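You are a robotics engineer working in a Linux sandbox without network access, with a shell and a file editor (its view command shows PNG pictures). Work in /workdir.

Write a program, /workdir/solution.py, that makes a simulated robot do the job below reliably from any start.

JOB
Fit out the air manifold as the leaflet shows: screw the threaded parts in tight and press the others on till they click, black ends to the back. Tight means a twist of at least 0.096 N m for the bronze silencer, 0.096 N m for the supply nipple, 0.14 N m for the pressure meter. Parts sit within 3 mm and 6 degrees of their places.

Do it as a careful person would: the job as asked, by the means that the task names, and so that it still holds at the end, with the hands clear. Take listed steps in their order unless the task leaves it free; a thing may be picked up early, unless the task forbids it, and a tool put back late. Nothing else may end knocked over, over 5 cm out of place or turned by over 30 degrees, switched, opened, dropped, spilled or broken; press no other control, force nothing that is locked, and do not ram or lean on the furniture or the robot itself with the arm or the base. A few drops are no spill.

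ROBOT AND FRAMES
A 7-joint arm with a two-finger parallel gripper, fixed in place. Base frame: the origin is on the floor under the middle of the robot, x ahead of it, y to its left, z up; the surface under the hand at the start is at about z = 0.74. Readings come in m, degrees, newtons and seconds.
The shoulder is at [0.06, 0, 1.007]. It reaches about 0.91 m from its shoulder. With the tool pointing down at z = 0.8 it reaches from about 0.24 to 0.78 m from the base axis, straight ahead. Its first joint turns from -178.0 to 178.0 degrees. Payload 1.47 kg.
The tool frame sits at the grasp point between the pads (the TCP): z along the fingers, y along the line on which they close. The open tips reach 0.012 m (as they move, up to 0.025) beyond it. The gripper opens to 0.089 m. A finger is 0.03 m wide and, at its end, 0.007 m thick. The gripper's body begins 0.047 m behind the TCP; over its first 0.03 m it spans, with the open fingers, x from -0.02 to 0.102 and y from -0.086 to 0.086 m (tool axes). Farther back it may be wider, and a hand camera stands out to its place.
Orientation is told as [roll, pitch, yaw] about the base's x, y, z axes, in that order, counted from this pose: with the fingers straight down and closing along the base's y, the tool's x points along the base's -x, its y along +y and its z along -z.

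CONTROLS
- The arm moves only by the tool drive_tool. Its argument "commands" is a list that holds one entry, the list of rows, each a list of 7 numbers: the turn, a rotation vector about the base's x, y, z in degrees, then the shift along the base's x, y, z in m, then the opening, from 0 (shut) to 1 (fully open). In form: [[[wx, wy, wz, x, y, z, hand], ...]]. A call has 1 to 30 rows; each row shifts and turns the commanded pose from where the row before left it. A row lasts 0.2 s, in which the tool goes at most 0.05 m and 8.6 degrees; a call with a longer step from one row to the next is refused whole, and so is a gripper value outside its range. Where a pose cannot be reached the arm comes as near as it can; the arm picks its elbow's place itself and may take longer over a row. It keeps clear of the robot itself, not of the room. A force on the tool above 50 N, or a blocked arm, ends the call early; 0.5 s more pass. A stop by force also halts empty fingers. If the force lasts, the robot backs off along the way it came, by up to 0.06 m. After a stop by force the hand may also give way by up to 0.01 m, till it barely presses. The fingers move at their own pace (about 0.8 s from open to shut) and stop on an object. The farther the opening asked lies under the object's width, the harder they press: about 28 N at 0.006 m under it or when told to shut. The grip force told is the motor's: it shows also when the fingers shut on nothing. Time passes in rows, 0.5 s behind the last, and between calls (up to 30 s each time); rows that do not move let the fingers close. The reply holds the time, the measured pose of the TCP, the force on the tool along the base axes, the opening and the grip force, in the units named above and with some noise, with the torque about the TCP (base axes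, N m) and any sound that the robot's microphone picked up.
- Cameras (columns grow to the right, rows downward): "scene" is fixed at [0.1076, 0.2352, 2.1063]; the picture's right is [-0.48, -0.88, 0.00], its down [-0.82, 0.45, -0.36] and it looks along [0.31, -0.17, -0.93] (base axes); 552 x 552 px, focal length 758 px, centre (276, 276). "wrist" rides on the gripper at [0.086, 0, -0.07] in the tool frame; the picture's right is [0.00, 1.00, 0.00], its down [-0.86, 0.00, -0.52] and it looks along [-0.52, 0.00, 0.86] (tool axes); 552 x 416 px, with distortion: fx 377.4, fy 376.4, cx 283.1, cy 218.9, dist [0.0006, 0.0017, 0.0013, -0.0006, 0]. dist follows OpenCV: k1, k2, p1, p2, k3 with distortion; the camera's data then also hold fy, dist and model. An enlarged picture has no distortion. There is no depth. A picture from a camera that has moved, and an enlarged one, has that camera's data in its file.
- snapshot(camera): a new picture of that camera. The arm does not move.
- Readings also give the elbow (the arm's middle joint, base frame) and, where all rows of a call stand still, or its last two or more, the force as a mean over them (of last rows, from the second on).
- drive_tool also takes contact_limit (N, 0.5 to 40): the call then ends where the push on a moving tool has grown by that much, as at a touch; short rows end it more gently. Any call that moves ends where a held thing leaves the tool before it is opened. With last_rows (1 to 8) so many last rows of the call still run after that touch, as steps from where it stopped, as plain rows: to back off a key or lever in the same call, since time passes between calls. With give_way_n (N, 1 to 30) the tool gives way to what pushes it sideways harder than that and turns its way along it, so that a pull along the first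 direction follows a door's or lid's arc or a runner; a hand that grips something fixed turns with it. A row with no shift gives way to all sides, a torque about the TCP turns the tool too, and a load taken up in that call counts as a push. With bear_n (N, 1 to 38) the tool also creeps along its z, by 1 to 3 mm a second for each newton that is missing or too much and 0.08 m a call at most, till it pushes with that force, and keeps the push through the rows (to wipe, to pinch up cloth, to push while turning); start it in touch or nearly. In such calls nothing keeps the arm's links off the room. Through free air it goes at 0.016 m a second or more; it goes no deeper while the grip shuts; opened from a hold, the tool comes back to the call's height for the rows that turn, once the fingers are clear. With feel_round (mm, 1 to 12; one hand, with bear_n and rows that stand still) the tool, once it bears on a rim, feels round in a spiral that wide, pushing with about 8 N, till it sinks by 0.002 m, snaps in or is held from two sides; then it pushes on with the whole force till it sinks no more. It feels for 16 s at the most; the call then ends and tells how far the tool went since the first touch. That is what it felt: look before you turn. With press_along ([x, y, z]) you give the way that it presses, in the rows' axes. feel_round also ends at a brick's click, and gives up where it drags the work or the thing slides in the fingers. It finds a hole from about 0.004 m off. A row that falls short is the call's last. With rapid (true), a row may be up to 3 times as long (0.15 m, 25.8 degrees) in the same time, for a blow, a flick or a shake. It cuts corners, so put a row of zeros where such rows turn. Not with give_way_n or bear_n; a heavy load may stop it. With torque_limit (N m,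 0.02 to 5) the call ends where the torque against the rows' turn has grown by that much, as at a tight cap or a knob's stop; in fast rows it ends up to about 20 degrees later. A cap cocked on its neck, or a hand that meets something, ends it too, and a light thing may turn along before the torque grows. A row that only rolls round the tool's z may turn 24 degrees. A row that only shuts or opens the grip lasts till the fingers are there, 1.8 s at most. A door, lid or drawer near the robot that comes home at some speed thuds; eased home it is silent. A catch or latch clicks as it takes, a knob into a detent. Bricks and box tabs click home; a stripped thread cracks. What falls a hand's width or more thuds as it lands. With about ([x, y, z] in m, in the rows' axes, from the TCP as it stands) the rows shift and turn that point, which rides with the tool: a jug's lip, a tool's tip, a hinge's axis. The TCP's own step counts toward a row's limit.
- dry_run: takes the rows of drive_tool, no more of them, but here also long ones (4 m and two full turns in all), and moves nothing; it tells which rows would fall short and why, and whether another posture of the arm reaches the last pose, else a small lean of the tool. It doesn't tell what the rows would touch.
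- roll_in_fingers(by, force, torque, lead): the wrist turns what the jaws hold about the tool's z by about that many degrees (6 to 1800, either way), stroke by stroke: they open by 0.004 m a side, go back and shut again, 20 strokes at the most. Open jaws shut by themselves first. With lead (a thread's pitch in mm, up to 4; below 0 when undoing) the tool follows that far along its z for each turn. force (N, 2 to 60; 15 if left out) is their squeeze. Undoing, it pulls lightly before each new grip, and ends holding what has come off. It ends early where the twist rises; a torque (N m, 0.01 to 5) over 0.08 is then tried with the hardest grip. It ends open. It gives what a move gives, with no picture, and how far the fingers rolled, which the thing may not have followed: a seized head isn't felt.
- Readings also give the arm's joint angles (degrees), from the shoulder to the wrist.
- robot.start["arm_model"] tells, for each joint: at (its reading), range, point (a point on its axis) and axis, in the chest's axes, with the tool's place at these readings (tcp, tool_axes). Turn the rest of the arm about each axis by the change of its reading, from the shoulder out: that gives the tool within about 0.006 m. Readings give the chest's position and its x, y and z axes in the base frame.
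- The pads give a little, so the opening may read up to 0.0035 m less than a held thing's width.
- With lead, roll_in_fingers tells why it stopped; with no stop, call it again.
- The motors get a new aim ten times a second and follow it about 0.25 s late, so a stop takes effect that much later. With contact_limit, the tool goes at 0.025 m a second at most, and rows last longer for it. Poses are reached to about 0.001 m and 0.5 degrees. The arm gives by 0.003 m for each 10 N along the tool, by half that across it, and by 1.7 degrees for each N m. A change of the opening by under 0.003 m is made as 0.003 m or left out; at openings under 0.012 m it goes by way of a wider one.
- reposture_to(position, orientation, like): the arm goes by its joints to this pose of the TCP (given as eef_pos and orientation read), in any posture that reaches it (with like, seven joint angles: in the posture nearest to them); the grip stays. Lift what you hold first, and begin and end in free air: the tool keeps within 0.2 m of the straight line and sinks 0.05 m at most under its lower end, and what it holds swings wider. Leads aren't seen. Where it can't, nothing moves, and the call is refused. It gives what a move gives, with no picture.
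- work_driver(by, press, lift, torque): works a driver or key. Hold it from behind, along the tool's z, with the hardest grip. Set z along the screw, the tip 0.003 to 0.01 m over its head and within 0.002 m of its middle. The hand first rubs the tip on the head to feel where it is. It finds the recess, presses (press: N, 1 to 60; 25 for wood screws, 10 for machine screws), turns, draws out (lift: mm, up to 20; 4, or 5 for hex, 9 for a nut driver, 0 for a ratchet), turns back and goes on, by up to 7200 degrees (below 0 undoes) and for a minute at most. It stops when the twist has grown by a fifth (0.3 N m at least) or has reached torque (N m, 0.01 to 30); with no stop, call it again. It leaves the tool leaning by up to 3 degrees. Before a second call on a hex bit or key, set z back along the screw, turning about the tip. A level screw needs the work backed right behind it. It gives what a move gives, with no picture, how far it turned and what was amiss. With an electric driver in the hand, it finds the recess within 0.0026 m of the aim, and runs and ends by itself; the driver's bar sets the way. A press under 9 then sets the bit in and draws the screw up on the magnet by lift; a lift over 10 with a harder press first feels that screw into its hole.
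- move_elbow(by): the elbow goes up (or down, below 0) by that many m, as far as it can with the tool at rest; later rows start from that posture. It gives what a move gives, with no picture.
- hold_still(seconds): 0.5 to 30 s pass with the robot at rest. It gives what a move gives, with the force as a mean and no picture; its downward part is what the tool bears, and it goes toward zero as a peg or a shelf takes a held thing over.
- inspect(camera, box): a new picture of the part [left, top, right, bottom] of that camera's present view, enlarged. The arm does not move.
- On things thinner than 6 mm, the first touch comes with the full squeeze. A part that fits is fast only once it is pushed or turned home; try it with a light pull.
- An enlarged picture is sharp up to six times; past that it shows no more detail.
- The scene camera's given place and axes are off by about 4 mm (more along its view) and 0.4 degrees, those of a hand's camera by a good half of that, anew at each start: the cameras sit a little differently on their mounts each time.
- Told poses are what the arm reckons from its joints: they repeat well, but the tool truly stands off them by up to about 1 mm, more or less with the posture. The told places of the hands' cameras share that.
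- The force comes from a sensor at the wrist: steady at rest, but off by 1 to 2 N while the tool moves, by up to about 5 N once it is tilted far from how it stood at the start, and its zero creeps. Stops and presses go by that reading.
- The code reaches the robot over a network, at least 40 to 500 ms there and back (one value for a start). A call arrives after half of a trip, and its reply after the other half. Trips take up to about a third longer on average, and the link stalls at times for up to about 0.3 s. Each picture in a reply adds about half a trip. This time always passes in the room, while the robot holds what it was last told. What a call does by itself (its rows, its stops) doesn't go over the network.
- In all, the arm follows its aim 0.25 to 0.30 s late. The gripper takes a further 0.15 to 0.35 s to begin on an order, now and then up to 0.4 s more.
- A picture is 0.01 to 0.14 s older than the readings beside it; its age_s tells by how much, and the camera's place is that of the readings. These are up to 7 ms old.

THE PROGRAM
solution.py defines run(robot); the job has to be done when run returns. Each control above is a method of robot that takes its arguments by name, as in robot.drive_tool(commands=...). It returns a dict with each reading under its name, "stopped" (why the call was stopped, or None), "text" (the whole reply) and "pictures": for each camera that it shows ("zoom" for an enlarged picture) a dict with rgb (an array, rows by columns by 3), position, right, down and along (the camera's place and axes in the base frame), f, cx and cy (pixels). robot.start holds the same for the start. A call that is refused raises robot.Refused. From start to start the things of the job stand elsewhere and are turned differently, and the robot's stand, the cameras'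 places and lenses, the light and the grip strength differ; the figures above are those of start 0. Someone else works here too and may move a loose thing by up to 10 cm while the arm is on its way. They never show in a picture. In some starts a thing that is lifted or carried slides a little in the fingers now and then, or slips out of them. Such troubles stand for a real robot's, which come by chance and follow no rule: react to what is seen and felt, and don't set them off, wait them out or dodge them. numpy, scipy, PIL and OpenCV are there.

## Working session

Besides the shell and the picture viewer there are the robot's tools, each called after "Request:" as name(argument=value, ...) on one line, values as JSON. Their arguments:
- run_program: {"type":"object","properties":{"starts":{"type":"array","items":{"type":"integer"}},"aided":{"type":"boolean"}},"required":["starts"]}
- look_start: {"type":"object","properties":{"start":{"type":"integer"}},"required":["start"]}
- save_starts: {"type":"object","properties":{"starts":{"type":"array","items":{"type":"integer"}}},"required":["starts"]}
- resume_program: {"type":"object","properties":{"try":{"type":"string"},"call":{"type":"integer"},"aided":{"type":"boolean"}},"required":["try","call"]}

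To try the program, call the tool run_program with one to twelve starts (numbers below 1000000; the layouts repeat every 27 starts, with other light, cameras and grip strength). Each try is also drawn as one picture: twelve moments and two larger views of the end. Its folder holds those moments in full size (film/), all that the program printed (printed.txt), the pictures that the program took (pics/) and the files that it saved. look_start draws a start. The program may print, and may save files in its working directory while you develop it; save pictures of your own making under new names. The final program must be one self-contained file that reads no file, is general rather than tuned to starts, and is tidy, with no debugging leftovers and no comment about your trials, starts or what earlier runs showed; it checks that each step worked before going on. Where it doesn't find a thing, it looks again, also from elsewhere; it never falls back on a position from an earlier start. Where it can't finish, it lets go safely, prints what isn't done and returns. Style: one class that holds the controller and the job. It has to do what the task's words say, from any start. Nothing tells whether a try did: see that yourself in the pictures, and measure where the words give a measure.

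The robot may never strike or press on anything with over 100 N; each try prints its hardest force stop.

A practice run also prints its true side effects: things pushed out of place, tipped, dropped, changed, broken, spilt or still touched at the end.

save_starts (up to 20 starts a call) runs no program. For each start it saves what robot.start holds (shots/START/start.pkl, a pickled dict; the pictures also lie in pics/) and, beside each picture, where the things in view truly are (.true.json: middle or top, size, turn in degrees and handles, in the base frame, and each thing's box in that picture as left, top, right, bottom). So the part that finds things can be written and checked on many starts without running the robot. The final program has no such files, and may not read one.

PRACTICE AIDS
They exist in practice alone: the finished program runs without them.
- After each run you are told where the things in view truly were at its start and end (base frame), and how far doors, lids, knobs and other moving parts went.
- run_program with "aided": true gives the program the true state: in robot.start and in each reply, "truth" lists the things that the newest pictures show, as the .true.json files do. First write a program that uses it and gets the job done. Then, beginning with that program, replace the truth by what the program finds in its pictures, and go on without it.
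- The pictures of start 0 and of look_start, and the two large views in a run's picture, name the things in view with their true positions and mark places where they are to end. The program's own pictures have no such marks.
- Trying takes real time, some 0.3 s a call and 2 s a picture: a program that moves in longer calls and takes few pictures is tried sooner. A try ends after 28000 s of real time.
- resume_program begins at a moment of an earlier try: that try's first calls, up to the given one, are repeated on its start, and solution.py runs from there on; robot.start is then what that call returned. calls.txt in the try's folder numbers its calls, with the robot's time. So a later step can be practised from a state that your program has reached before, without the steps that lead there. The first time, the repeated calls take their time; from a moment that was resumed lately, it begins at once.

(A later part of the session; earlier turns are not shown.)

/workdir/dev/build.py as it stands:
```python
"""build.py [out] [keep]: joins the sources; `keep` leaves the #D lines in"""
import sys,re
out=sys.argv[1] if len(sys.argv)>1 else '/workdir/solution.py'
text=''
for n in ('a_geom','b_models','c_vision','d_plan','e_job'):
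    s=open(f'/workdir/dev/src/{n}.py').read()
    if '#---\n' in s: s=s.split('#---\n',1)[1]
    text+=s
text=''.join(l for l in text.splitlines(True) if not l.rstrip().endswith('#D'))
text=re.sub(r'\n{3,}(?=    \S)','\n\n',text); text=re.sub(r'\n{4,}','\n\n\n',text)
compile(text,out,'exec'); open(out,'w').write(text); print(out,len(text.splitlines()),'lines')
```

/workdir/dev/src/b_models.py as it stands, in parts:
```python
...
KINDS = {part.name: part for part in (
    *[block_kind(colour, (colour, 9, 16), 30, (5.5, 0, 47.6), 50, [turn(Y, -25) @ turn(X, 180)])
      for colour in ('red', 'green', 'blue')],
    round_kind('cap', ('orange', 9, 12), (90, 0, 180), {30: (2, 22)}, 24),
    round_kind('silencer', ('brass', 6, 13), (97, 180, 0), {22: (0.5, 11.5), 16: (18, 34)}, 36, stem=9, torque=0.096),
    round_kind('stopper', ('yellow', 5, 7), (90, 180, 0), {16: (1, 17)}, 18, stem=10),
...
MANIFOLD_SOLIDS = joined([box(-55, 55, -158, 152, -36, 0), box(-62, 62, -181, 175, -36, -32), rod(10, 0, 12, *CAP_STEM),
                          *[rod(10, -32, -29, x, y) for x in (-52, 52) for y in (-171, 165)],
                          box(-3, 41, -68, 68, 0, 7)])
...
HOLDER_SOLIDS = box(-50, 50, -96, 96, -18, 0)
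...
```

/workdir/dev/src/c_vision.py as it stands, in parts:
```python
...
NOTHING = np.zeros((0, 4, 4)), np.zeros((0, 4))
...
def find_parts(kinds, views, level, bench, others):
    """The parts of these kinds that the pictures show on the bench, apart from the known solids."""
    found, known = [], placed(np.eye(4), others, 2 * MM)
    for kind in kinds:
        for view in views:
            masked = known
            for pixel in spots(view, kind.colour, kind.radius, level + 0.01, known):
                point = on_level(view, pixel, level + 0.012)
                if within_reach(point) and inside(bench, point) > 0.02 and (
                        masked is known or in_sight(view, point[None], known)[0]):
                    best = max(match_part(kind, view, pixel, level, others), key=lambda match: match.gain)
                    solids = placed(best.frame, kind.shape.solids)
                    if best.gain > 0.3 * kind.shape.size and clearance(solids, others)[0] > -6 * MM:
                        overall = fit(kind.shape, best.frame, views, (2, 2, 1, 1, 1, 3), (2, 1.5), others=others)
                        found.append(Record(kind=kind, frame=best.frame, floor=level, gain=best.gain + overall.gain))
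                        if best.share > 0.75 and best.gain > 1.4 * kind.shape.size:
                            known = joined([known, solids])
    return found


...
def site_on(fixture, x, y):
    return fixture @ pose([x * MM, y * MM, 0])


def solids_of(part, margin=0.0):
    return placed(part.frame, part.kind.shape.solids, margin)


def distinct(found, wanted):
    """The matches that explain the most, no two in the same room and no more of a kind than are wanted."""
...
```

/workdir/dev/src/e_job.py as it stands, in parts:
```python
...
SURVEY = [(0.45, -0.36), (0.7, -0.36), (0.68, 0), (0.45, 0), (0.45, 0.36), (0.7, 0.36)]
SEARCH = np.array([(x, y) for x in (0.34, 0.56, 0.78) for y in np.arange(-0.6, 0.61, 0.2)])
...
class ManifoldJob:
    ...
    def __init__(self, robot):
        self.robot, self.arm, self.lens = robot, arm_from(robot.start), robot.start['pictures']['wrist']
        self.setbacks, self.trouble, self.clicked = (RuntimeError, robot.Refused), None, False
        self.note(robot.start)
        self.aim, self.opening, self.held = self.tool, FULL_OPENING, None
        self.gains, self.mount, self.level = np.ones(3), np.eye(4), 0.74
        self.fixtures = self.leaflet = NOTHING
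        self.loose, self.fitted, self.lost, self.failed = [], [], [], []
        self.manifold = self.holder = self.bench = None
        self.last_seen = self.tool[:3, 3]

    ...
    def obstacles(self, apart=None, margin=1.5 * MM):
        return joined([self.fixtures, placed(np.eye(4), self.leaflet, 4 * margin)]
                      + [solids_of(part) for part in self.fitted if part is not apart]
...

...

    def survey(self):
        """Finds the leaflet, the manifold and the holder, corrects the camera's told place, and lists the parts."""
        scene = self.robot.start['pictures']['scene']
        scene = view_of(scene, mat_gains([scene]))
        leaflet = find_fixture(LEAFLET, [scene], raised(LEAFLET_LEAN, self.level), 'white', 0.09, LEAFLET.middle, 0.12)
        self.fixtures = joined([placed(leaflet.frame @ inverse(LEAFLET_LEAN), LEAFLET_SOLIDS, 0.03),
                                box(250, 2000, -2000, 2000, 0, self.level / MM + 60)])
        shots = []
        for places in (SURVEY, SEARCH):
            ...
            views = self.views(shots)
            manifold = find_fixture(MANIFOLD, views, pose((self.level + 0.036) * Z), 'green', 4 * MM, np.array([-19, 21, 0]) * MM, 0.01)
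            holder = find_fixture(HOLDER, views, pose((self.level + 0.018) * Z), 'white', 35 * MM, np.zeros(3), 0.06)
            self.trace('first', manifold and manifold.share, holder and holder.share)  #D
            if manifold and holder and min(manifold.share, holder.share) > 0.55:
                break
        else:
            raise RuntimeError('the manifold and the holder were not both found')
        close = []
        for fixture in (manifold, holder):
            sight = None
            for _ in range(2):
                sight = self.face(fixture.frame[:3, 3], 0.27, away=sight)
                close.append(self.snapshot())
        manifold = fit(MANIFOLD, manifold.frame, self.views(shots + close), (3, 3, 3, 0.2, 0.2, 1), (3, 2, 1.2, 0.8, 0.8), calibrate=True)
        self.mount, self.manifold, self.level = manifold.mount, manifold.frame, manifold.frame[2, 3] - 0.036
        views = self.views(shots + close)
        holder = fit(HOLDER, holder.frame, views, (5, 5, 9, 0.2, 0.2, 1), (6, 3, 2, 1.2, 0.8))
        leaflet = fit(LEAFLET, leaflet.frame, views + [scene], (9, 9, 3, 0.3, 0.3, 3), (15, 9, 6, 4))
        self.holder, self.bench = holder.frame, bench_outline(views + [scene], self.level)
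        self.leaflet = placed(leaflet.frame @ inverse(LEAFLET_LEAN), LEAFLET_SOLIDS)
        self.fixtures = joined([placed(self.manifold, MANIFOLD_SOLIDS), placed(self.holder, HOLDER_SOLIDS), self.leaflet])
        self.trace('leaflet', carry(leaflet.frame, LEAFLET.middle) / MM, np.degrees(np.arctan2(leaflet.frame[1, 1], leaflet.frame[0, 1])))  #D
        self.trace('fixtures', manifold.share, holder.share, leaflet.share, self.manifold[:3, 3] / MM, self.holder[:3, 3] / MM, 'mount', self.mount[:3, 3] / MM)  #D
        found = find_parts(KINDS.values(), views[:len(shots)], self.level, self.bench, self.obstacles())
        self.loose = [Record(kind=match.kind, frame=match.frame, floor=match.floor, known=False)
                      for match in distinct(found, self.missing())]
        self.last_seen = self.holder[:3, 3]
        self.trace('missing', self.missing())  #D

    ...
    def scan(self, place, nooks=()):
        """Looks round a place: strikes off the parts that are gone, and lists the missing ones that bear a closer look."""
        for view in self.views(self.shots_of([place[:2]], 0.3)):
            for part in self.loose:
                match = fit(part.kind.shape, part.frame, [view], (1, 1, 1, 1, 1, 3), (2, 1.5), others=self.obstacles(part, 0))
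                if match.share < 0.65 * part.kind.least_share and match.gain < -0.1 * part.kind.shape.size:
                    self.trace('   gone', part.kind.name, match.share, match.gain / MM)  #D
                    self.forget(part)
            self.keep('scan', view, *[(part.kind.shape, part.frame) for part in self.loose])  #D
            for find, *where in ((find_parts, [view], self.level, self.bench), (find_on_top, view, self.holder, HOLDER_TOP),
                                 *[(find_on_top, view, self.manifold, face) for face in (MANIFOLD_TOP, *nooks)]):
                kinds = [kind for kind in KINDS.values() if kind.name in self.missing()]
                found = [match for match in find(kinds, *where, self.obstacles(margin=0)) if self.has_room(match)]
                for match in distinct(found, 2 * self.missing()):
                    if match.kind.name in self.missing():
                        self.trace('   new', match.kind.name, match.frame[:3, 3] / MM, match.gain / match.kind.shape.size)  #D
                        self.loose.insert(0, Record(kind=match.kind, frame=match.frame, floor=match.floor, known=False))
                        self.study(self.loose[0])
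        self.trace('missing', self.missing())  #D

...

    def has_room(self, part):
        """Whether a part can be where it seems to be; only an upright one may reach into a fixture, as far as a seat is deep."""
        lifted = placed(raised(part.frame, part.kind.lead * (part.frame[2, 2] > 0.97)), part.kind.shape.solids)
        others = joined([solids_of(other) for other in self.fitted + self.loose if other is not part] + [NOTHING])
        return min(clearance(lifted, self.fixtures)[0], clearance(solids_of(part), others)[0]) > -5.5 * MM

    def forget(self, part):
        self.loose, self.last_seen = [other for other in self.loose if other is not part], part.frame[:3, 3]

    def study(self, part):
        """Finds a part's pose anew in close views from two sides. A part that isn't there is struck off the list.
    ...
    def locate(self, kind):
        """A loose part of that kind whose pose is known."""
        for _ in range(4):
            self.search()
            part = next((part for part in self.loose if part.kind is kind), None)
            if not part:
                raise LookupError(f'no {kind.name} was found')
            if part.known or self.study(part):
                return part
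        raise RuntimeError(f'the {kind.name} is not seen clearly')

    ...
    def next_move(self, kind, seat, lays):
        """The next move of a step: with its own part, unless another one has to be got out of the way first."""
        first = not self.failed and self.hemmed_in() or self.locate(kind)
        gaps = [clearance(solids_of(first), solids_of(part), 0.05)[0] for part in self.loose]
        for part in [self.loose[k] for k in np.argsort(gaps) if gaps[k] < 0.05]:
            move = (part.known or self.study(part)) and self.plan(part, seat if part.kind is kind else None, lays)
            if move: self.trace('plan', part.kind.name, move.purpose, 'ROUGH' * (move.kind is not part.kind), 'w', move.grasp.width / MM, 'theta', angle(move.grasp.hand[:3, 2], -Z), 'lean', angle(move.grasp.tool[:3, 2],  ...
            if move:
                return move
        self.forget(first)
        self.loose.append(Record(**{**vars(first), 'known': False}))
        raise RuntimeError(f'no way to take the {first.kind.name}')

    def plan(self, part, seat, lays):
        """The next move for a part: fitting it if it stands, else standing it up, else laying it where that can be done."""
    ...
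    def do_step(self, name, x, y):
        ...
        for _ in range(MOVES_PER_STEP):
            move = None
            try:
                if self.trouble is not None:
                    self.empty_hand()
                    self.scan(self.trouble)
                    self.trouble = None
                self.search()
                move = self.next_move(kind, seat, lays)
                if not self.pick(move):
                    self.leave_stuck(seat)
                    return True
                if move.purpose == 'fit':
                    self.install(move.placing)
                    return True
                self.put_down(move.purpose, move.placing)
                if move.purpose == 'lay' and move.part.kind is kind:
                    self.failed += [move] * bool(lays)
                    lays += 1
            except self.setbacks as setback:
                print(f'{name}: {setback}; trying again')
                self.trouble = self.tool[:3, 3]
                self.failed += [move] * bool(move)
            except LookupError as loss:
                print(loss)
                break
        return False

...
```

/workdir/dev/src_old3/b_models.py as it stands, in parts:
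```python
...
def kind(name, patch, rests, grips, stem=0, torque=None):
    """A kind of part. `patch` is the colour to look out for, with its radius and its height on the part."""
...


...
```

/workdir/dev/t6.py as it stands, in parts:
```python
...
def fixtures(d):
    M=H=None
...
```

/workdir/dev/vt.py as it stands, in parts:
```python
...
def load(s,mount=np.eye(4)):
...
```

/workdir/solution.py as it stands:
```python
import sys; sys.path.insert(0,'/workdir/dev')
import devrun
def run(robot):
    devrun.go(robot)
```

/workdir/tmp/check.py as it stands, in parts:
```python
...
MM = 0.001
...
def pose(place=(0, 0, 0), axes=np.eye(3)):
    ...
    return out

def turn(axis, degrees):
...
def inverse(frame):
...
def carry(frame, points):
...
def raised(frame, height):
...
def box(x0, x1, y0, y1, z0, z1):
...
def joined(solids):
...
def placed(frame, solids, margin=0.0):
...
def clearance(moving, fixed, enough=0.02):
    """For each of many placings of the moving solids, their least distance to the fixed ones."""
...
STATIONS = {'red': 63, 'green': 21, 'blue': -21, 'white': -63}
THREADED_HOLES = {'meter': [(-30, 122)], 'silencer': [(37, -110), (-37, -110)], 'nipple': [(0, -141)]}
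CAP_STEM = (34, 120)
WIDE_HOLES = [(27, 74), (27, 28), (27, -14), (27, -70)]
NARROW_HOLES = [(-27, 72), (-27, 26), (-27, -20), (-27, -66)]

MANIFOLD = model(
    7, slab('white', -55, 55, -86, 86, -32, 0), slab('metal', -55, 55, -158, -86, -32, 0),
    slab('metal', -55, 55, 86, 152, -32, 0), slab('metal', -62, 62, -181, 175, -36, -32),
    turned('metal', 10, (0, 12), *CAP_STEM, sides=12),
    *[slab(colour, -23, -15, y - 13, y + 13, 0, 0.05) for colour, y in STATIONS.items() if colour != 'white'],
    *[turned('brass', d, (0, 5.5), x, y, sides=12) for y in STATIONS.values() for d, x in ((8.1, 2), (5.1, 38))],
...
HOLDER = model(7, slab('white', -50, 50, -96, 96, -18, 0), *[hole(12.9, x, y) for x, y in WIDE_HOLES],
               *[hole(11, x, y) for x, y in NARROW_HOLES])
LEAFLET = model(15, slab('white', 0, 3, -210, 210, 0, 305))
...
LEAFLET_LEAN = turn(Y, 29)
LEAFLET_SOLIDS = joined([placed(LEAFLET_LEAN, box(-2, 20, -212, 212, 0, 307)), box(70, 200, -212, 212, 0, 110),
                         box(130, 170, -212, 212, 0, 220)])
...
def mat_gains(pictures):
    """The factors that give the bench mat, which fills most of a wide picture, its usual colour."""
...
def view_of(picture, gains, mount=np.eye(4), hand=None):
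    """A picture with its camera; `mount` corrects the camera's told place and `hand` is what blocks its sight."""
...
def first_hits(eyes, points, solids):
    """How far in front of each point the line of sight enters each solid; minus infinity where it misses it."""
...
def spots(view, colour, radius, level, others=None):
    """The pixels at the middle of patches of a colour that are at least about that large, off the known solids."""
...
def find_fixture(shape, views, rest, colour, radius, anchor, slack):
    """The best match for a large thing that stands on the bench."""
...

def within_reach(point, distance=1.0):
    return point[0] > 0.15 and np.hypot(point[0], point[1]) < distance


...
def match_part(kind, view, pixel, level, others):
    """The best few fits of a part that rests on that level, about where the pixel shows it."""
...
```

View /workdir/tmp/a.png

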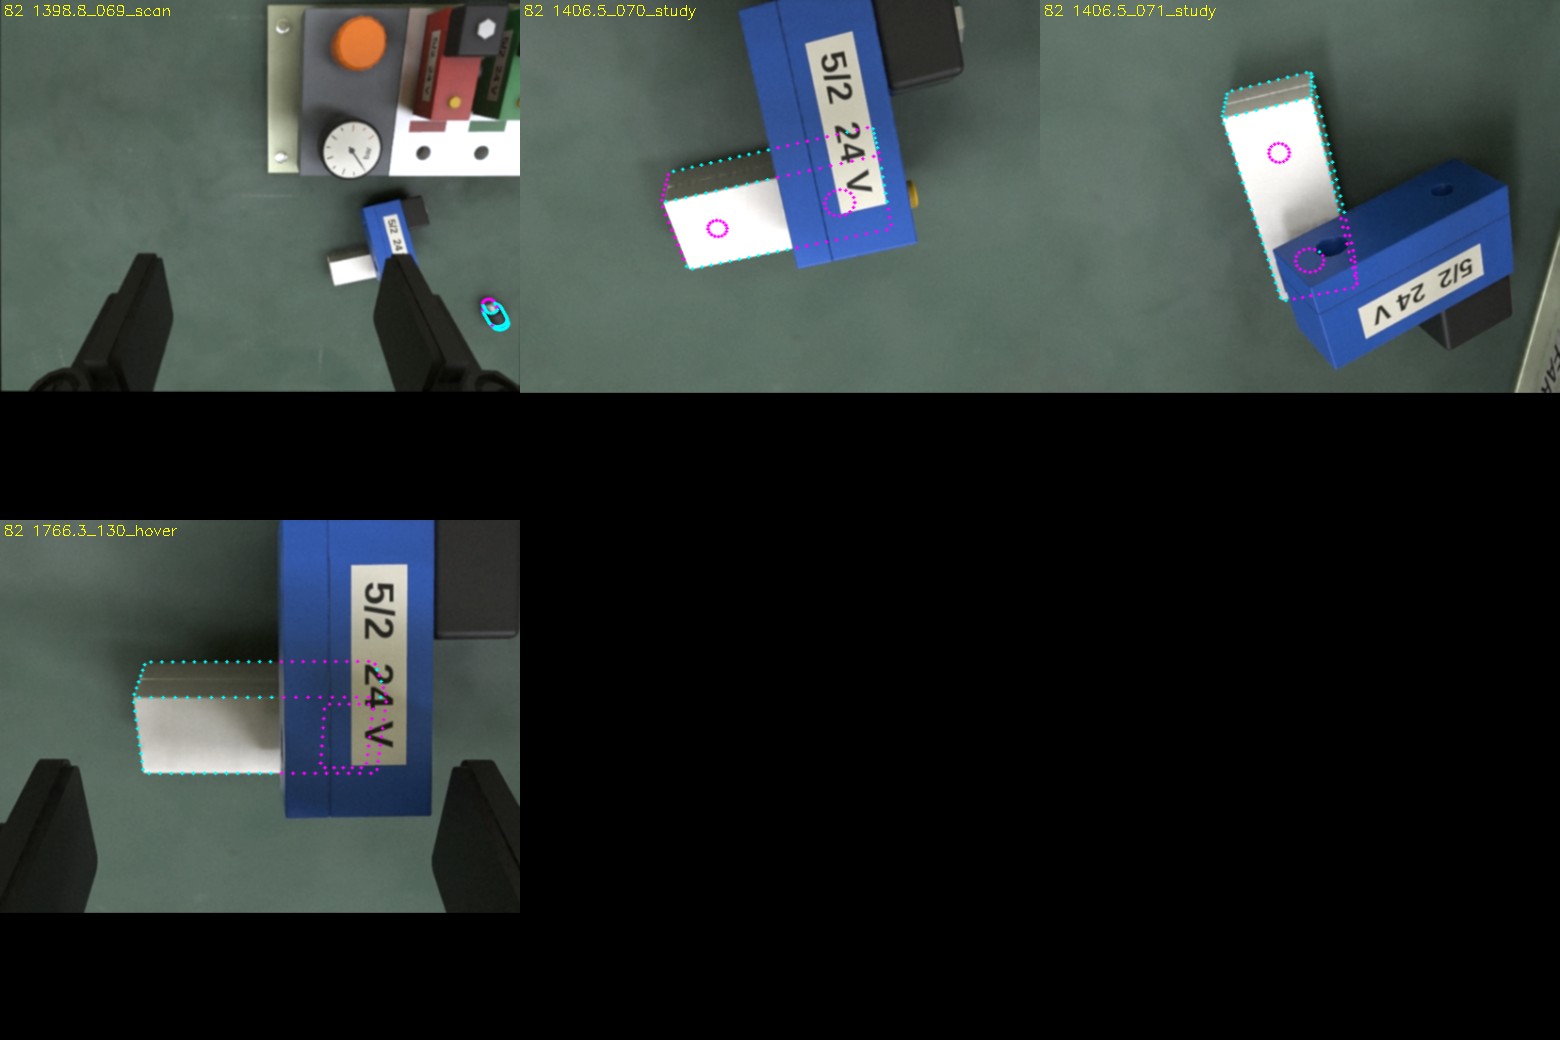

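```bash
cd /workdir/dev; cat > t16.py <<'E'
# offline: does the scan find the valve propped on the blank?
from t6 import *
from e_job import *
d='/workdir/runs/032_start82'
M,H=fixtures(d); level=M[2,3]-.036
fx=joined([placed(M,MANIFOLD_SOLIDS),placed(H,HOLDER_SOLIDS)])
v,items,T=pickle.load(open(glob.glob(f'{d}/k/01406.5_070*')[0],'rb')); blank=placed(items[0][1],MODELS['blank'].solids)
others=joined([fx,blank]); kind=KINDS['blue']
for f in sorted(glob.glob(f'{d}/k/01[4-7]*scan.pkl')+glob.glob(f'{d}/k/01398*scan.pkl')):
    v,items,T=pickle.load(open(f,'rb')); v.rgb=np.float32(v.rgb)
    for pixel in spots(v,kind.colour,kind.radius,level+.01,placed(np.eye(4),others,2*MM)):
        b=max(match_part(kind,v,pixel,level,others),key=lambda m:m.gain)
        print(f[-24:],np.round(carry(b.frame,kind.shape.middle)/MM),round(b.share,2),round(b.gain/kind.shape.size,2),round(clearance(placed(b.frame,kind.shape.solids),others)[0]/MM,1))
E
python3 t16.py; grep -h "   new " ../runs/03[12]_start*/out.txt | awk '{print $3, $NF}' | sort | awk '{a[$1]=a[$1]" "$2} END{for(k in a) print k, a[k]}' | cut -c1-400
```

```text
2/k/01398.8_069_scan.pkl [503. 112. 754.] 0.66 1.26 -16.6
2/k/01415.3_072_scan.pkl [506. 111. 754.] 0.55 1.03 -16.7
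2/k/01415.3_072_scan.pkl [506. 111. 754.] 0.56 1.08 -16.7
2/k/01420.7_073_scan.pkl [510. 112. 754.] 0.54 0.96 -16.6
2/k/01420.7_073_scan.pkl [511. 112. 754.] 0.53 0.93 -16.7
2/k/01426.2_074_scan.pkl [506. 114. 754.] 0.62 1.54 -16.7
2/k/01426.2_074_scan.pkl [505. 114. 754.] 0.63 1.55 -16.6
2/k/01433.6_075_scan.pkl [510.  96. 753.] 0.47 0.15 -11.0
2/k/01438.0_076_scan.pkl [504. 139. 766.] 1.0 0.96 -14.7
2/k/01469.4_082_scan.pkl [830. 149. 760.] 0.64 0.47 20.0
2/k/01469.4_082_scan.pkl [854. -68. 772.] 0.12 -0.92 20.0
2/k/01505.1_089_scan.pkl [380. 823. 753.] 0.26 -0.1 20.0
2/k/01521.1_091_scan.pkl [1075.  720.  772.] 0.56 0.71 20.0
2/k/01521.1_091_scan.pkl [900. 800. 766.] 0.12 -0.35 20.0
2/k/01549.7_097_scan.pkl [494. 121. 753.] 0.45 0.59 -17.0
2/k/01559.8_098_scan.pkl [496. 117. 754.] 0.59 1.25 -17.0
2/k/01613.0_104_scan.pkl [501. 118. 754.] 0.56 0.91 -16.8
2/k/01613.0_104_scan.pkl [502. 117. 753.] 0.37 0.1 -17.0
2/k/01613.0_104_scan.pkl [504. 125. 772.] 0.39 0.16 -10.8
2/k/01660.9_112_scan.pkl [516. 146. 760.] 0.55 0.44 13.5
2/k/01672.3_114_scan.pkl [1003.  246.  760.] 0.32 -0.04 20.0
2/k/01672.3_114_scan.pkl [818.  87. 772.] 0.27 -0.45 20.0
2/k/01672.3_114_scan.pkl [922. 167. 772.] 0.22 -0.86 20.0
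2/k/01678.6_115_scan.pkl [1017. -190.  753.] 0.25 -0.38 20.0
2/k/01678.6_115_scan.pkl [ 934. -131.  759.] 0.08 -0.75 20.0
2/k/01737.8_125_scan.pkl [ 598. -452.  760.] 0.29 -0.15 20.0
2/k/01737.8_125_scan.pkl [ 342. -726.  753.] 0.34 -0.02 20.0
2/k/01751.0_128_scan.pkl [ 611. -662.  772.] 0.26 -0.17 20.0
2/k/01751.0_128_scan.pkl [ 481. -650.  772.] 0.35 -0.0 20.0
2/k/01756.2_129_scan.pkl [1058. -901.  766.] 0.5 0.72 20.0
2/k/01756.2_129_scan.pkl [ 900. -761.  772.] 0.1 -0.99 20.0
2/k/01771.2_131_scan.pkl [506. 115. 754.] 0.69 2.33 -16.7
cap  5.83 5.97
fitting  0.78 0.85 1.04 2.18 2.77 3.1 4.31 4.31 5.22
red  6.22 6.41 7.05 7.18 7.18 8.64
nipple  0.86 1.65 1.97 2.49
meter  4.65 5.22 7.08
stopper  2.45 4.6
blank  0.79 0.93 1.02 1.02 1.28 1.29 1.71 1.71 1.78 1.79 1.82 1.85 2.01 2.17 2.23 2.35 2.36 2.41 2.43 2.44 2.48 2.51 2.68 2.78 2.88 2.99 3.15 3.19 3.25 3.29 4.95 6.02 6.2
silencer  2.59 2.66 3.03 3.47 3.62 3.63 3.87 4.02 4.15 4.29 4.31 4.31
green  0.84 0.88 1.25 1.75 1.97 2.08 2.27 2.34 2.84 5.66 6.23 6.47 7.23 7.5 7.55
blue  3.95 5.68 6.27 6.45 7.01 7.16 8.03 9.28
```

```bash
cd /workdir; python3 - <<'E'
p='dev/src/c_vision.py'
s=open(p).read()
old='''                    solids = placed(best.frame, kind.shape.solids)
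                    if best.gain > 0.3 * kind.shape.size and clearance(solids, others)[0] > -6 * MM:
'''
new='''                    if best.gain > 0.3 * kind.shape.size:
'''
assert old in s; s=s.replace(old,new)
old='''                            known = joined([known, solids])
'''
new='''                            known = joined([known, solids_of(found[-1])])
'''
assert old in s; s=s.replace(old,new)
open(p,'w').write(s)
p='dev/src/e_job.py'
s=open(p).read()
old='''                      for match in distinct(found, self.missing())]
        self.last_seen'''
new='''                      for match in distinct(filter(self.has_room, found), self.missing())]
        self.last_seen'''
assert old in s; s=s.replace(old,new)
old='''                found = [match for match in find(kinds, *where, self.obstacles(margin=0)) if self.has_room(match)]
'''
new='''                found = [match for match in find(kinds, *where, self.obstacles(margin=0))
                         if self.has_room(match, propped=match.gain > 1.8 * match.kind.shape.size)]
'''
assert old in s; s=s.replace(old,new)
old=s[s.index('    def has_room('):s.index('    def forget(')]
new='''    def has_room(self, part, propped=False):
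        """Whether a part can be where it seems to be; only an upright one may reach into a fixture, as far as a seat is deep.

        A part that may be `propped` up on a loose one is not tested against those."""
        lifted = placed(raised(part.frame, part.kind.lead * (part.frame[2, 2] > 0.97)), part.kind.shape.solids)
        others = [solids_of(other) for other in self.fitted + ([] if propped else self.loose) if other is not part]
        return min(clearance(lifted, self.fixtures)[0], clearance(solids_of(part), joined(others + [NOTHING]))[0]) > -5.5 * MM

'''
s=s.replace(old,new)
open(p,'w').write(s)
E
cd dev; cat > t17.py <<'E'
# offline: the real scan() and study() on the valve propped on the blank
from t6 import *
from e_job import *
d='/workdir/runs/032_start82'
class Rb:
    Refused=KeyError
    start=pickle.load(open('/workdir/shots/6/start.pkl','rb'))
def load(f):
    v,items,T=pickle.load(open(f,'rb')); v.rgb=np.float32(v.rgb); return v,items
class Fake(ManifoldJob):
    def trace(s,*a): print(*[np.round(x,2) if isinstance(x,(float,np.ndarray)) else x for x in a])
    def face(s,*a,**k): s.k+=1
    def close_up(s,*a): return load(sorted(glob.glob(f'{d}/k/01406.5*study.pkl'))[s.k%2])[0]
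    def shots_of(s,*a): return None
    def views(s,a): return [s.v]
    def missing(s): return [n for n in ['blue'] if all(p.kind.name!=n for p in s.loose)]
for tag in ('01398.8','01415.3','01426.2'):
    j=Fake(Rb()); j.k=0; j.manifold,j.holder=fixtures(d); j.level=j.manifold[2,3]-.036
    j.fixtures=joined([placed(j.manifold,MANIFOLD_SOLIDS),placed(j.holder,HOLDER_SOLIDS)]); j.bench=np.float32([[.25,-.75],[1.1,-.75],[1.1,.75],[.25,.75]])[:,None]
    j.loose=[Record(kind=KINDS['blank'],frame=load(glob.glob(f'{d}/k/01406.5_070*')[0])[1][0][1],floor=j.level,known=True)]
    j.v=load(glob.glob(f'{d}/k/{tag}*scan.pkl')[0])[0]; j.scan(np.zeros(3))
    p=j.loose[0] if j.loose else None
    if p and p.kind.name=='blue':
        m=j.plan(p,site_on(j.manifold,20,-21),0); print('   ',m.purpose,round(m.cost,1),m.kind is p.kind,m.grasp.width)
E
python3 t17.py
```

```text
   new blue [494.   135.29 754.48] 2.55
study blue shares 0.53 0.88 tilt 90.87 at [504.71 115.56 764.41] low -1.56
missing []
    lay 11.2 True 0.05
   new blue [494.78 133.52 754.14] 2.17
study blue shares 0.55 0.88 tilt 90.89 at [504.7  115.56 764.4 ] low -1.53
missing []
    lay 11.2 True 0.05
   new blue [496.96 137.14 754.11] 3.12
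study blue shares 0.53 0.88 tilt 90.87 at [504.71 115.55 764.4 ] low -1.55
missing []
    lay 11.2 True 0.05
```

```bash
cd /workdir; ls tmp | grep -i -E "leaf|sheet" ; ls start0/pics
```

```text
leaf.png
000_scene.json
000_scene.png
000_wrist.json
000_wrist.png
```

View /workdir/tmp/leaf.png

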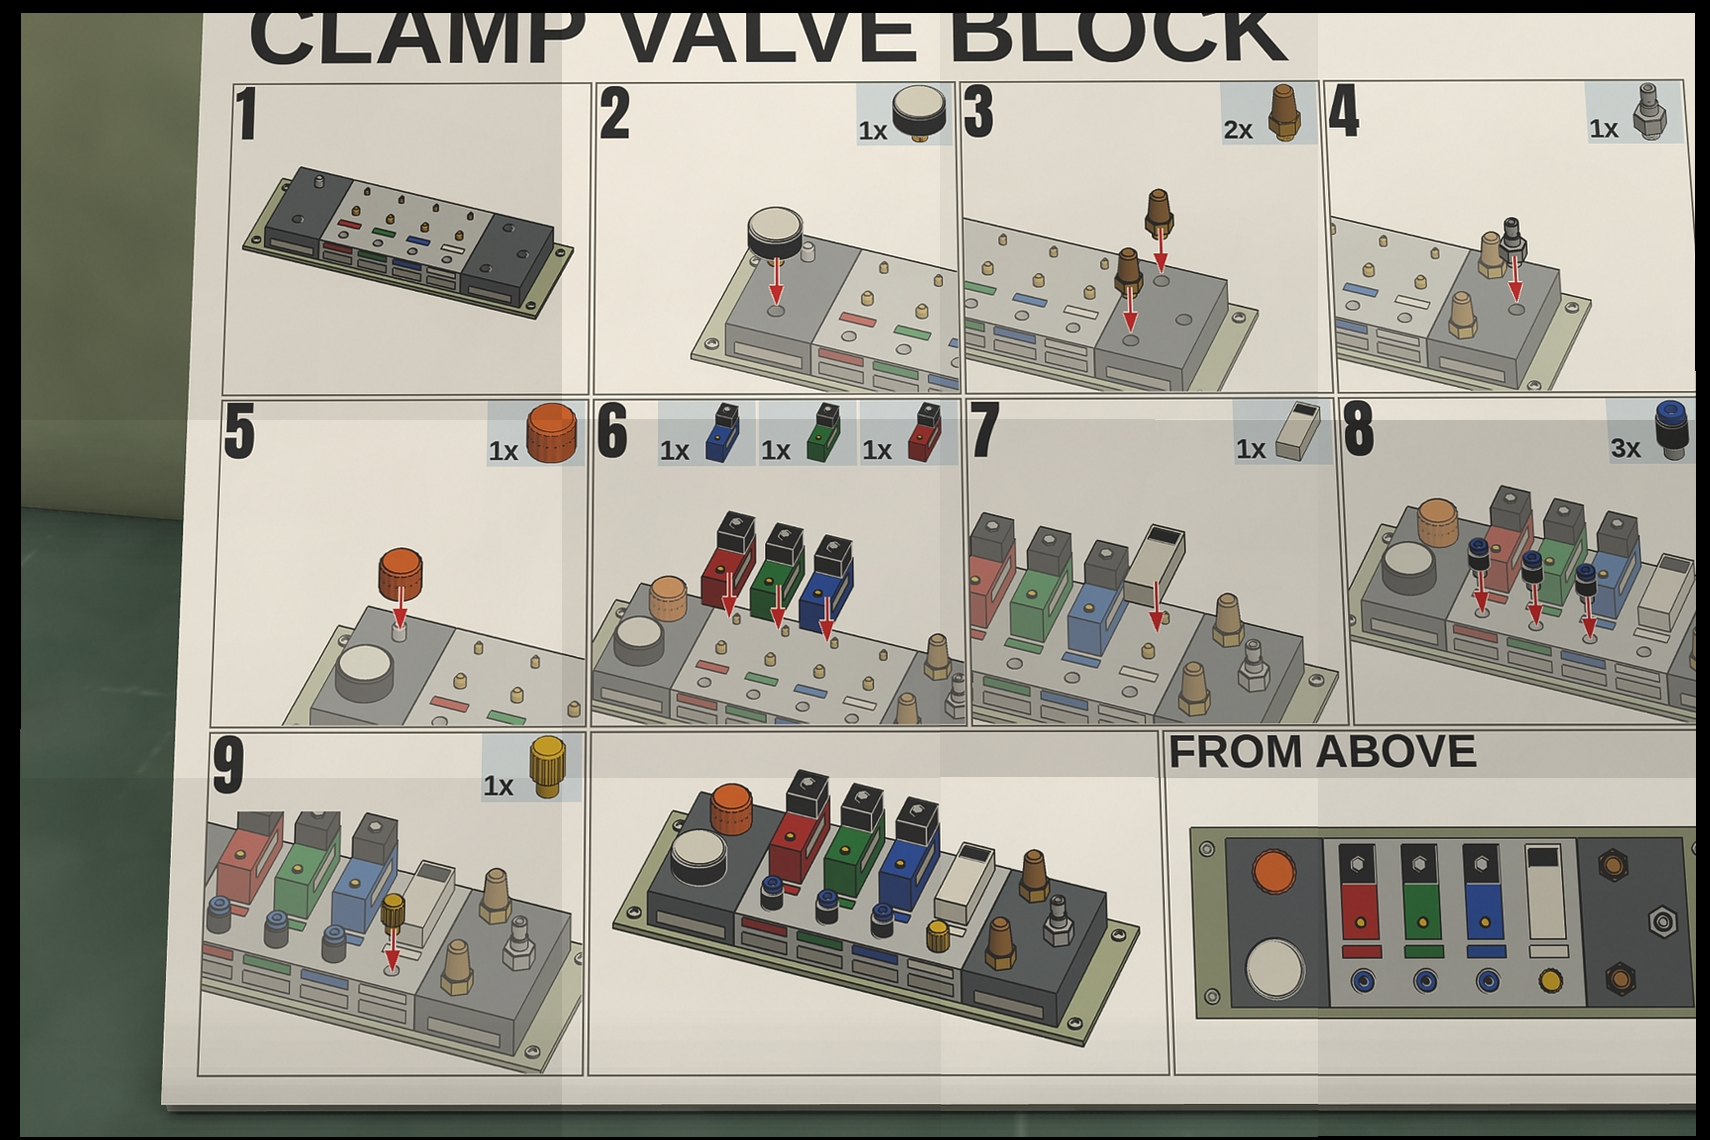

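```bash
cd /workdir; cp -r dev/src dev/src_old8; python3 - <<'E'
p='dev/src/e_job.py'
s=open(p).read()
def rep(old,new):
    global s
    assert s.count(old)==1,old
    s=s.replace(old,new)
rep("(RuntimeError, robot.Refused), None, False","(RuntimeError, ValueError, robot.Refused), None, False")
old=s[s.index("    def survey(self):"):s.index("        close = []\n")]
new='''    def overview(self, scene):
        """Looks over the bench from high up. Returns the shots, and about where the manifold, the holder and the leaflet are."""
        shots, leaflet = [], find_leaflet([scene], self.level)
        for places in (SURVEY, SEARCH):
            self.fixtures = joined([placed(leaflet.frame @ inverse(LEAFLET_LEAN), LEAFLET_SOLIDS, 0.03) if leaflet else NOTHING,
                                    box(250, 2000, -2000, 2000, 0, self.level / MM + 60)])
            shots += self.shots_of(places, 0.42)
            self.gains = mat_gains([picture for picture, _ in shots])
            views = self.views(shots)
            manifold = find_fixture(MANIFOLD, views, pose((self.level + 0.036) * Z), 'green', 4 * MM, GREEN_MARK, 0.01)
            holder = find_fixture(HOLDER, views, pose((self.level + 0.018) * Z), 'white', 35 * MM, np.zeros(3), 0.06)
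            leaflet = leaflet or find_leaflet(views, self.level)
            self.trace('first', manifold and manifold.share, holder and holder.share)  #D
            if manifold and holder and leaflet and min(manifold.share, holder.share) > 0.55:
                return shots, manifold, holder, leaflet
        raise RuntimeError('the manifold, the holder and the leaflet were not all found')

    def survey(self):
        """Measures where the fixtures are, corrects the camera's told place, and lists the parts."""
        scene = self.robot.start['pictures']['scene']
        scene = view_of(scene, mat_gains([scene]))
        shots, manifold, holder, leaflet = self.overview(scene)
'''
s=s.replace(old,new)
rep('''        """A loose part of that kind whose pose is known."""''','''        """A loose part of that kind whose pose is known; None if the search finds none."""''')
rep('''            if not part:
                raise LookupError(f'no {kind.name} was found')
            if part.known or self.study(part):
''','''            if not part or part.known or self.study(part):
''')
rep('''or self.locate(kind)
''','''or self.locate(kind)
        if not first:
            return None
''')
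rep('''                move = self.next_move(kind, seat, lays)
''','''                move = self.next_move(kind, seat, lays)
                if not move:
                    print(f'{name}: not found')
                    break
''')
rep('''            except LookupError as loss:
                print(loss)
                break
''','')
open(p,'w').write(s)
p='dev/src/c_vision.py'
s=open(p).read()
rep('''def within_reach(point''','''def find_leaflet(views, level):
    return find_fixture(LEAFLET, views, raised(LEAFLET_LEAN, level), 'white', 0.09, LEAFLET.middle, 0.12)


def within_reach(point''')
open(p,'w').write(s)
p='dev/src/b_models.py'
s=open(p).read()
rep('''CAP_STEM = (34, 120)
''','''CAP_STEM = (34, 120)
GREEN_MARK = np.array([-19, STATIONS['green'], 0]) * MM
''')
open(p,'w').write(s)
E
python3 dev/build.py tmp/check.py; awk 'length>135{print FILENAME":"FNR": "length}' tmp/check.py; grep -n -E "trace|keep\(|getattr\(self|pickle|open\(|time\.|#D" tmp/check.py; grep -l -i crack runs/03[012]_start*/out.txt
python3 - <<'E'
import ast,collections,re
src=open('/workdir/tmp/check.py').read(); t=ast.parse(src)
words=collections.Counter(re.findall(r'[A-Za-z_]\w*',src))
for n in ast.walk(t):
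    if isinstance(n,ast.FunctionDef) and words[n.name]<2: print('unused def',n.name)
for n in t.body:
    if isinstance(n,ast.Assign):
        for x in ast.walk(n.targets[0]):
            if isinstance(x,ast.Name) and words[x.id]<2: print('unused const',x.id)
for f in ast.walk(t):
    if isinstance(f,ast.FunctionDef):
        st={x.id for x in ast.walk(f) if isinstance(x,ast.Name) and isinstance(x.ctx,ast.Store)}|{a.arg for a in f.args.args}
        ld={x.id for x in ast.walk(f) if isinstance(x,ast.Name) and isinstance(x.ctx,ast.Load)}
        u=st-ld-{'_'}
        if u: print('unused local',f.name,u)
import builtins
glob_={x.id for n in t.body if isinstance(n,ast.Assign) for x in ast.walk(n.targets[0]) if isinstance(x,ast.Name)}|{n.name for n in t.body if isinstance(n,(ast.FunctionDef,ast.ClassDef))}|{'Record','cv2','np','csr_matrix','cKDTree','Rotation'}|set(dir(builtins))
def fns(b):
    for n in b:
        if isinstance(n,ast.FunctionDef): yield n
        if isinstance(n,ast.ClassDef): yield from fns(n.body)
for f in fns(t.body):
    st={x.id for x in ast.walk(f) if isinstance(x,ast.Name) and isinstance(x.ctx,ast.Store)}|{a.arg for a in ast.walk(f) if isinstance(a,ast.arg)}|{x.name for x in ast.walk(f) if isinstance(x,(ast.FunctionDef,ast.ExceptHandler))}
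    u={x.id for x in ast.walk(f) if isinstance(x,ast.Name) and isinstance(x.ctx,ast.Load)}-st-glob_
    if u: print('undefined',f.name,u)
E
```

```text
tmp/check.py 1694 lines
tmp/check.py:1213: 138
tmp/check.py:1317: 137
tmp/check.py:1552: 139
unused def __init__
```

```bash
cd /workdir; awk 'length>130{print FNR": "$0}' tmp/check.py
```

```text
1085:         """A route in short legs and as low as there is room, so that a part that slips out can't get far. None if there is none."""
1116:         stops = np.concatenate([np.linspace(a, b, int(np.abs(a - b)[:6].max() / 1.2) + 2)[1:] for a, b in zip(corners, corners[1:])])
1150:             costs += 5 * (first_hits(sights[:, :3, 3], np.tile(target + 0.012 * Z, (len(sights), 1)), self.fixtures).max(axis=1) > 0)
1213:         manifold = fit(MANIFOLD, manifold.frame, self.views(shots + close), (3, 3, 3, 0.2, 0.2, 1), (3, 2, 1.2, 0.8, 0.8), calibrate=True)
1252:         places = np.concatenate([SEARCH, [self.last_seen[:2], self.holder[:2, 3]], carry(self.manifold, [0.09 * Y, -0.09 * Y])[:, :2]])
1317:         fresh = [all(np.linalg.norm((site - move.placing.site)[:3, 3]) > 0.02 for move in self.failed if move.carried) for site in sites]
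1476:             slid = max((fit(shape, pose(slide * MM * way) @ frame, [view], (3, 1.5, 0.7, 2, 12, 2), (4, 3, 2, 1.2, 0.8), axes=axes)
1552:         starts = [raised(part.frame @ turn(Z, yaw), height * MM) for height in (0, 4, 8) for yaw in ((0, 20, 40) if kind.torque else (0,))]
```

```bash
cd /workdir; python3 - <<'E'
p='dev/src/e_job.py'
s=open(p).read()
def rep(old,new):
    global s
    assert s.count(old)==1,old
    s=s.replace(old,new)
rep('''so that a part that slips out can't get far. None if there is none."""''','''so that a part that falls can't get far; None if there is none."""''')
rep('''        stops = np.concatenate([np.linspace(a, b, int(np.abs(a - b)[:6].max() / 1.2) + 2)[1:] for a, b in zip(corners, corners[1:])])
''','''        stops = np.concatenate([np.linspace(a, b, int(np.abs(a - b)[:6].max() / 1.2) + 2)[1:]
                                for a, b in zip(corners, corners[1:])])
''')
rep('''            costs += 5 * (first_hits(sights[:, :3, 3], np.tile(target + 0.012 * Z, (len(sights), 1)), self.fixtures).max(axis=1) > 0)
''','''            blocked = first_hits(sights[:, :3, 3], np.tile(target + 0.012 * Z, (len(sights), 1)), self.fixtures).max(axis=1) > 0
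            costs += 5 * blocked
''')
rep('''(3, 3, 3, 0.2, 0.2, 1), (3, 2, 1.2, 0.8, 0.8), calibrate=True)
''','''(3, 3, 3, 0.2, 0.2, 1), (3, 2, 1.2, 0.8, 0.8),
                       calibrate=True)
''')
rep('''        places = np.concatenate([SEARCH, [self.last_seen[:2], self.holder[:2, 3]], carry(self.manifold, [0.09 * Y, -0.09 * Y])[:, :2]])
''','''        halves = carry(self.manifold, [0.09 * Y, -0.09 * Y])
        places = np.concatenate([SEARCH, [self.last_seen[:2], self.holder[:2, 3]], halves[:, :2]])
''')
rep('''        fresh = [all(np.linalg.norm((site - move.placing.site)[:3, 3]) > 0.02 for move in self.failed if move.carried) for site in sites]
''','''        tried = [move.placing.site for move in self.failed if move.carried]
        fresh = [all(np.linalg.norm((site - other)[:3, 3]) > 0.02 for other in tried) for site in sites]
''')
rep('''            slid = max((fit(shape, pose(slide * MM * way) @ frame, [view], (3, 1.5, 0.7, 2, 12, 2), (4, 3, 2, 1.2, 0.8), axes=axes)
                        for slide in slides), key=lambda match: match.gain)
''','''            slid = max((fit(shape, start, [view], (3, 1.5, 0.7, 2, 12, 2), (4, 3, 2, 1.2, 0.8), axes=axes)
                        for start in pose(np.outer(slides, way) * MM) @ frame), key=lambda match: match.gain)
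''')
rep('''        starts = [raised(part.frame @ turn(Z, yaw), height * MM) for height in (0, 4, 8) for yaw in ((0, 20, 40) if kind.torque else (0,))]
''','''        yaws = (0, 20, 40) if kind.torque else (0,)
        starts = [raised(part.frame @ turn(Z, yaw), height * MM) for height in (0, 4, 8) for yaw in yaws]
''')
open(p,'w').write(s)
E
python3 dev/build.py; cp solution.py tmp/v033.py; python3 -c "
import solution as s, numpy as np
f=s.pose([1,2,3]); print((s.pose(np.outer((0,-5,5),s.X)*s.MM)@f)[:,:3,3])"; sed -n '/^class ManifoldJob/,/def shots_of/p' solution.py | head -60
```

```text
/workdir/solution.py 1700 lines
[[1.    2.    3.   ]
 [0.995 2.    3.   ]
 [1.005 2.    3.   ]]
class ManifoldJob:
    """Drives the robot through the leaflet's steps. A RuntimeError is a setback, after which the step is taken up anew."""

    def __init__(self, robot):
        self.robot, self.arm, self.lens = robot, arm_from(robot.start), robot.start['pictures']['wrist']
        self.setbacks, self.trouble, self.clicked = (RuntimeError, ValueError, robot.Refused), None, False
        self.note(robot.start)
        self.aim, self.opening, self.held = self.tool, FULL_OPENING, None
        self.gains, self.mount, self.level = np.ones(3), np.eye(4), 0.74
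        self.fixtures = self.leaflet = NOTHING
        self.loose, self.fitted, self.lost, self.failed = [], [], [], []
        self.manifold = self.holder = self.bench = None
        self.last_seen = self.tool[:3, 3]

    # ------------------------------------------------------------ moving

    def note(self, reply):
        axes = Rotation.from_euler('xyz', reply['orientation'], degrees=True).as_matrix() @ FINGERS_DOWN
        self.reply, self.tool = reply, pose(reply['eef_pos'], axes)
        self.posture, self.width = np.radians(reply['joint angles']), reply['grip_width']
        self.clicked |= any(line.startswith('heard') and 'snap' in line for line in reply['text'].splitlines())

    def drive(self, *goals, stride=0.025, **options):
        """Moves straight from goal to goal. Returns whether the move was stopped."""
        rows, start, hand = [], self.aim, self.opening / FULL_OPENING
        for goal in goals:
            shift, twist = goal[:3, 3] - start[:3, 3], turn_between(start, goal)
            count = int(max(np.linalg.norm(shift) / stride, np.linalg.norm(twist) / 6)) + 1
            rows += [[*twist / count, *shift / count, hand]] * count + [[0] * 6 + [hand]]
            start = goal
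        for first in range(0, len(rows), 30):
            self.note(self.robot.drive_tool(commands=[np.array(rows[first:first + 30]).tolist()], **options))
            if self.reply['stopped']:
                way = unit(goal[:3, 3] - self.aim[:3, 3])
                on_line = pose(way * (way @ (self.tool[:3, 3] - goal[:3, 3]))) @ goal
                self.aim = on_line if 'contact_limit' in options else self.tool
                break
        else:
            self.aim = goal
        self.check_hold()
        return bool(self.reply['stopped'])

    def rise(self, height=HOVER):
        self.drive(raised(self.aim, height), stride=0.012)

    def lower(self, height, force=3):
        """Feels its way down till the TCP is at that height. Returns whether it touched."""
        return self.drive(raised(self.aim, height - self.aim[2, 3]), stride=0.002, contact_limit=force)

    def bear_down(self, force):
        """Pushes down with that force, feeling round for the way in."""
        still = [[0] * 6 + [float(self.opening / FULL_OPENING)]] * 3
        self.note(self.robot.drive_tool(commands=[still], bear_n=force, feel_round=3, press_along=[0, 0, -1]))
        self.relax()

    def relax(self):
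        """Makes the tool's present pose the commanded one, as a stop does by itself."""
        self.aim = self.tool
        if not self.reply['stopped']:
            self.reposture(self.posture, self.tool)
```

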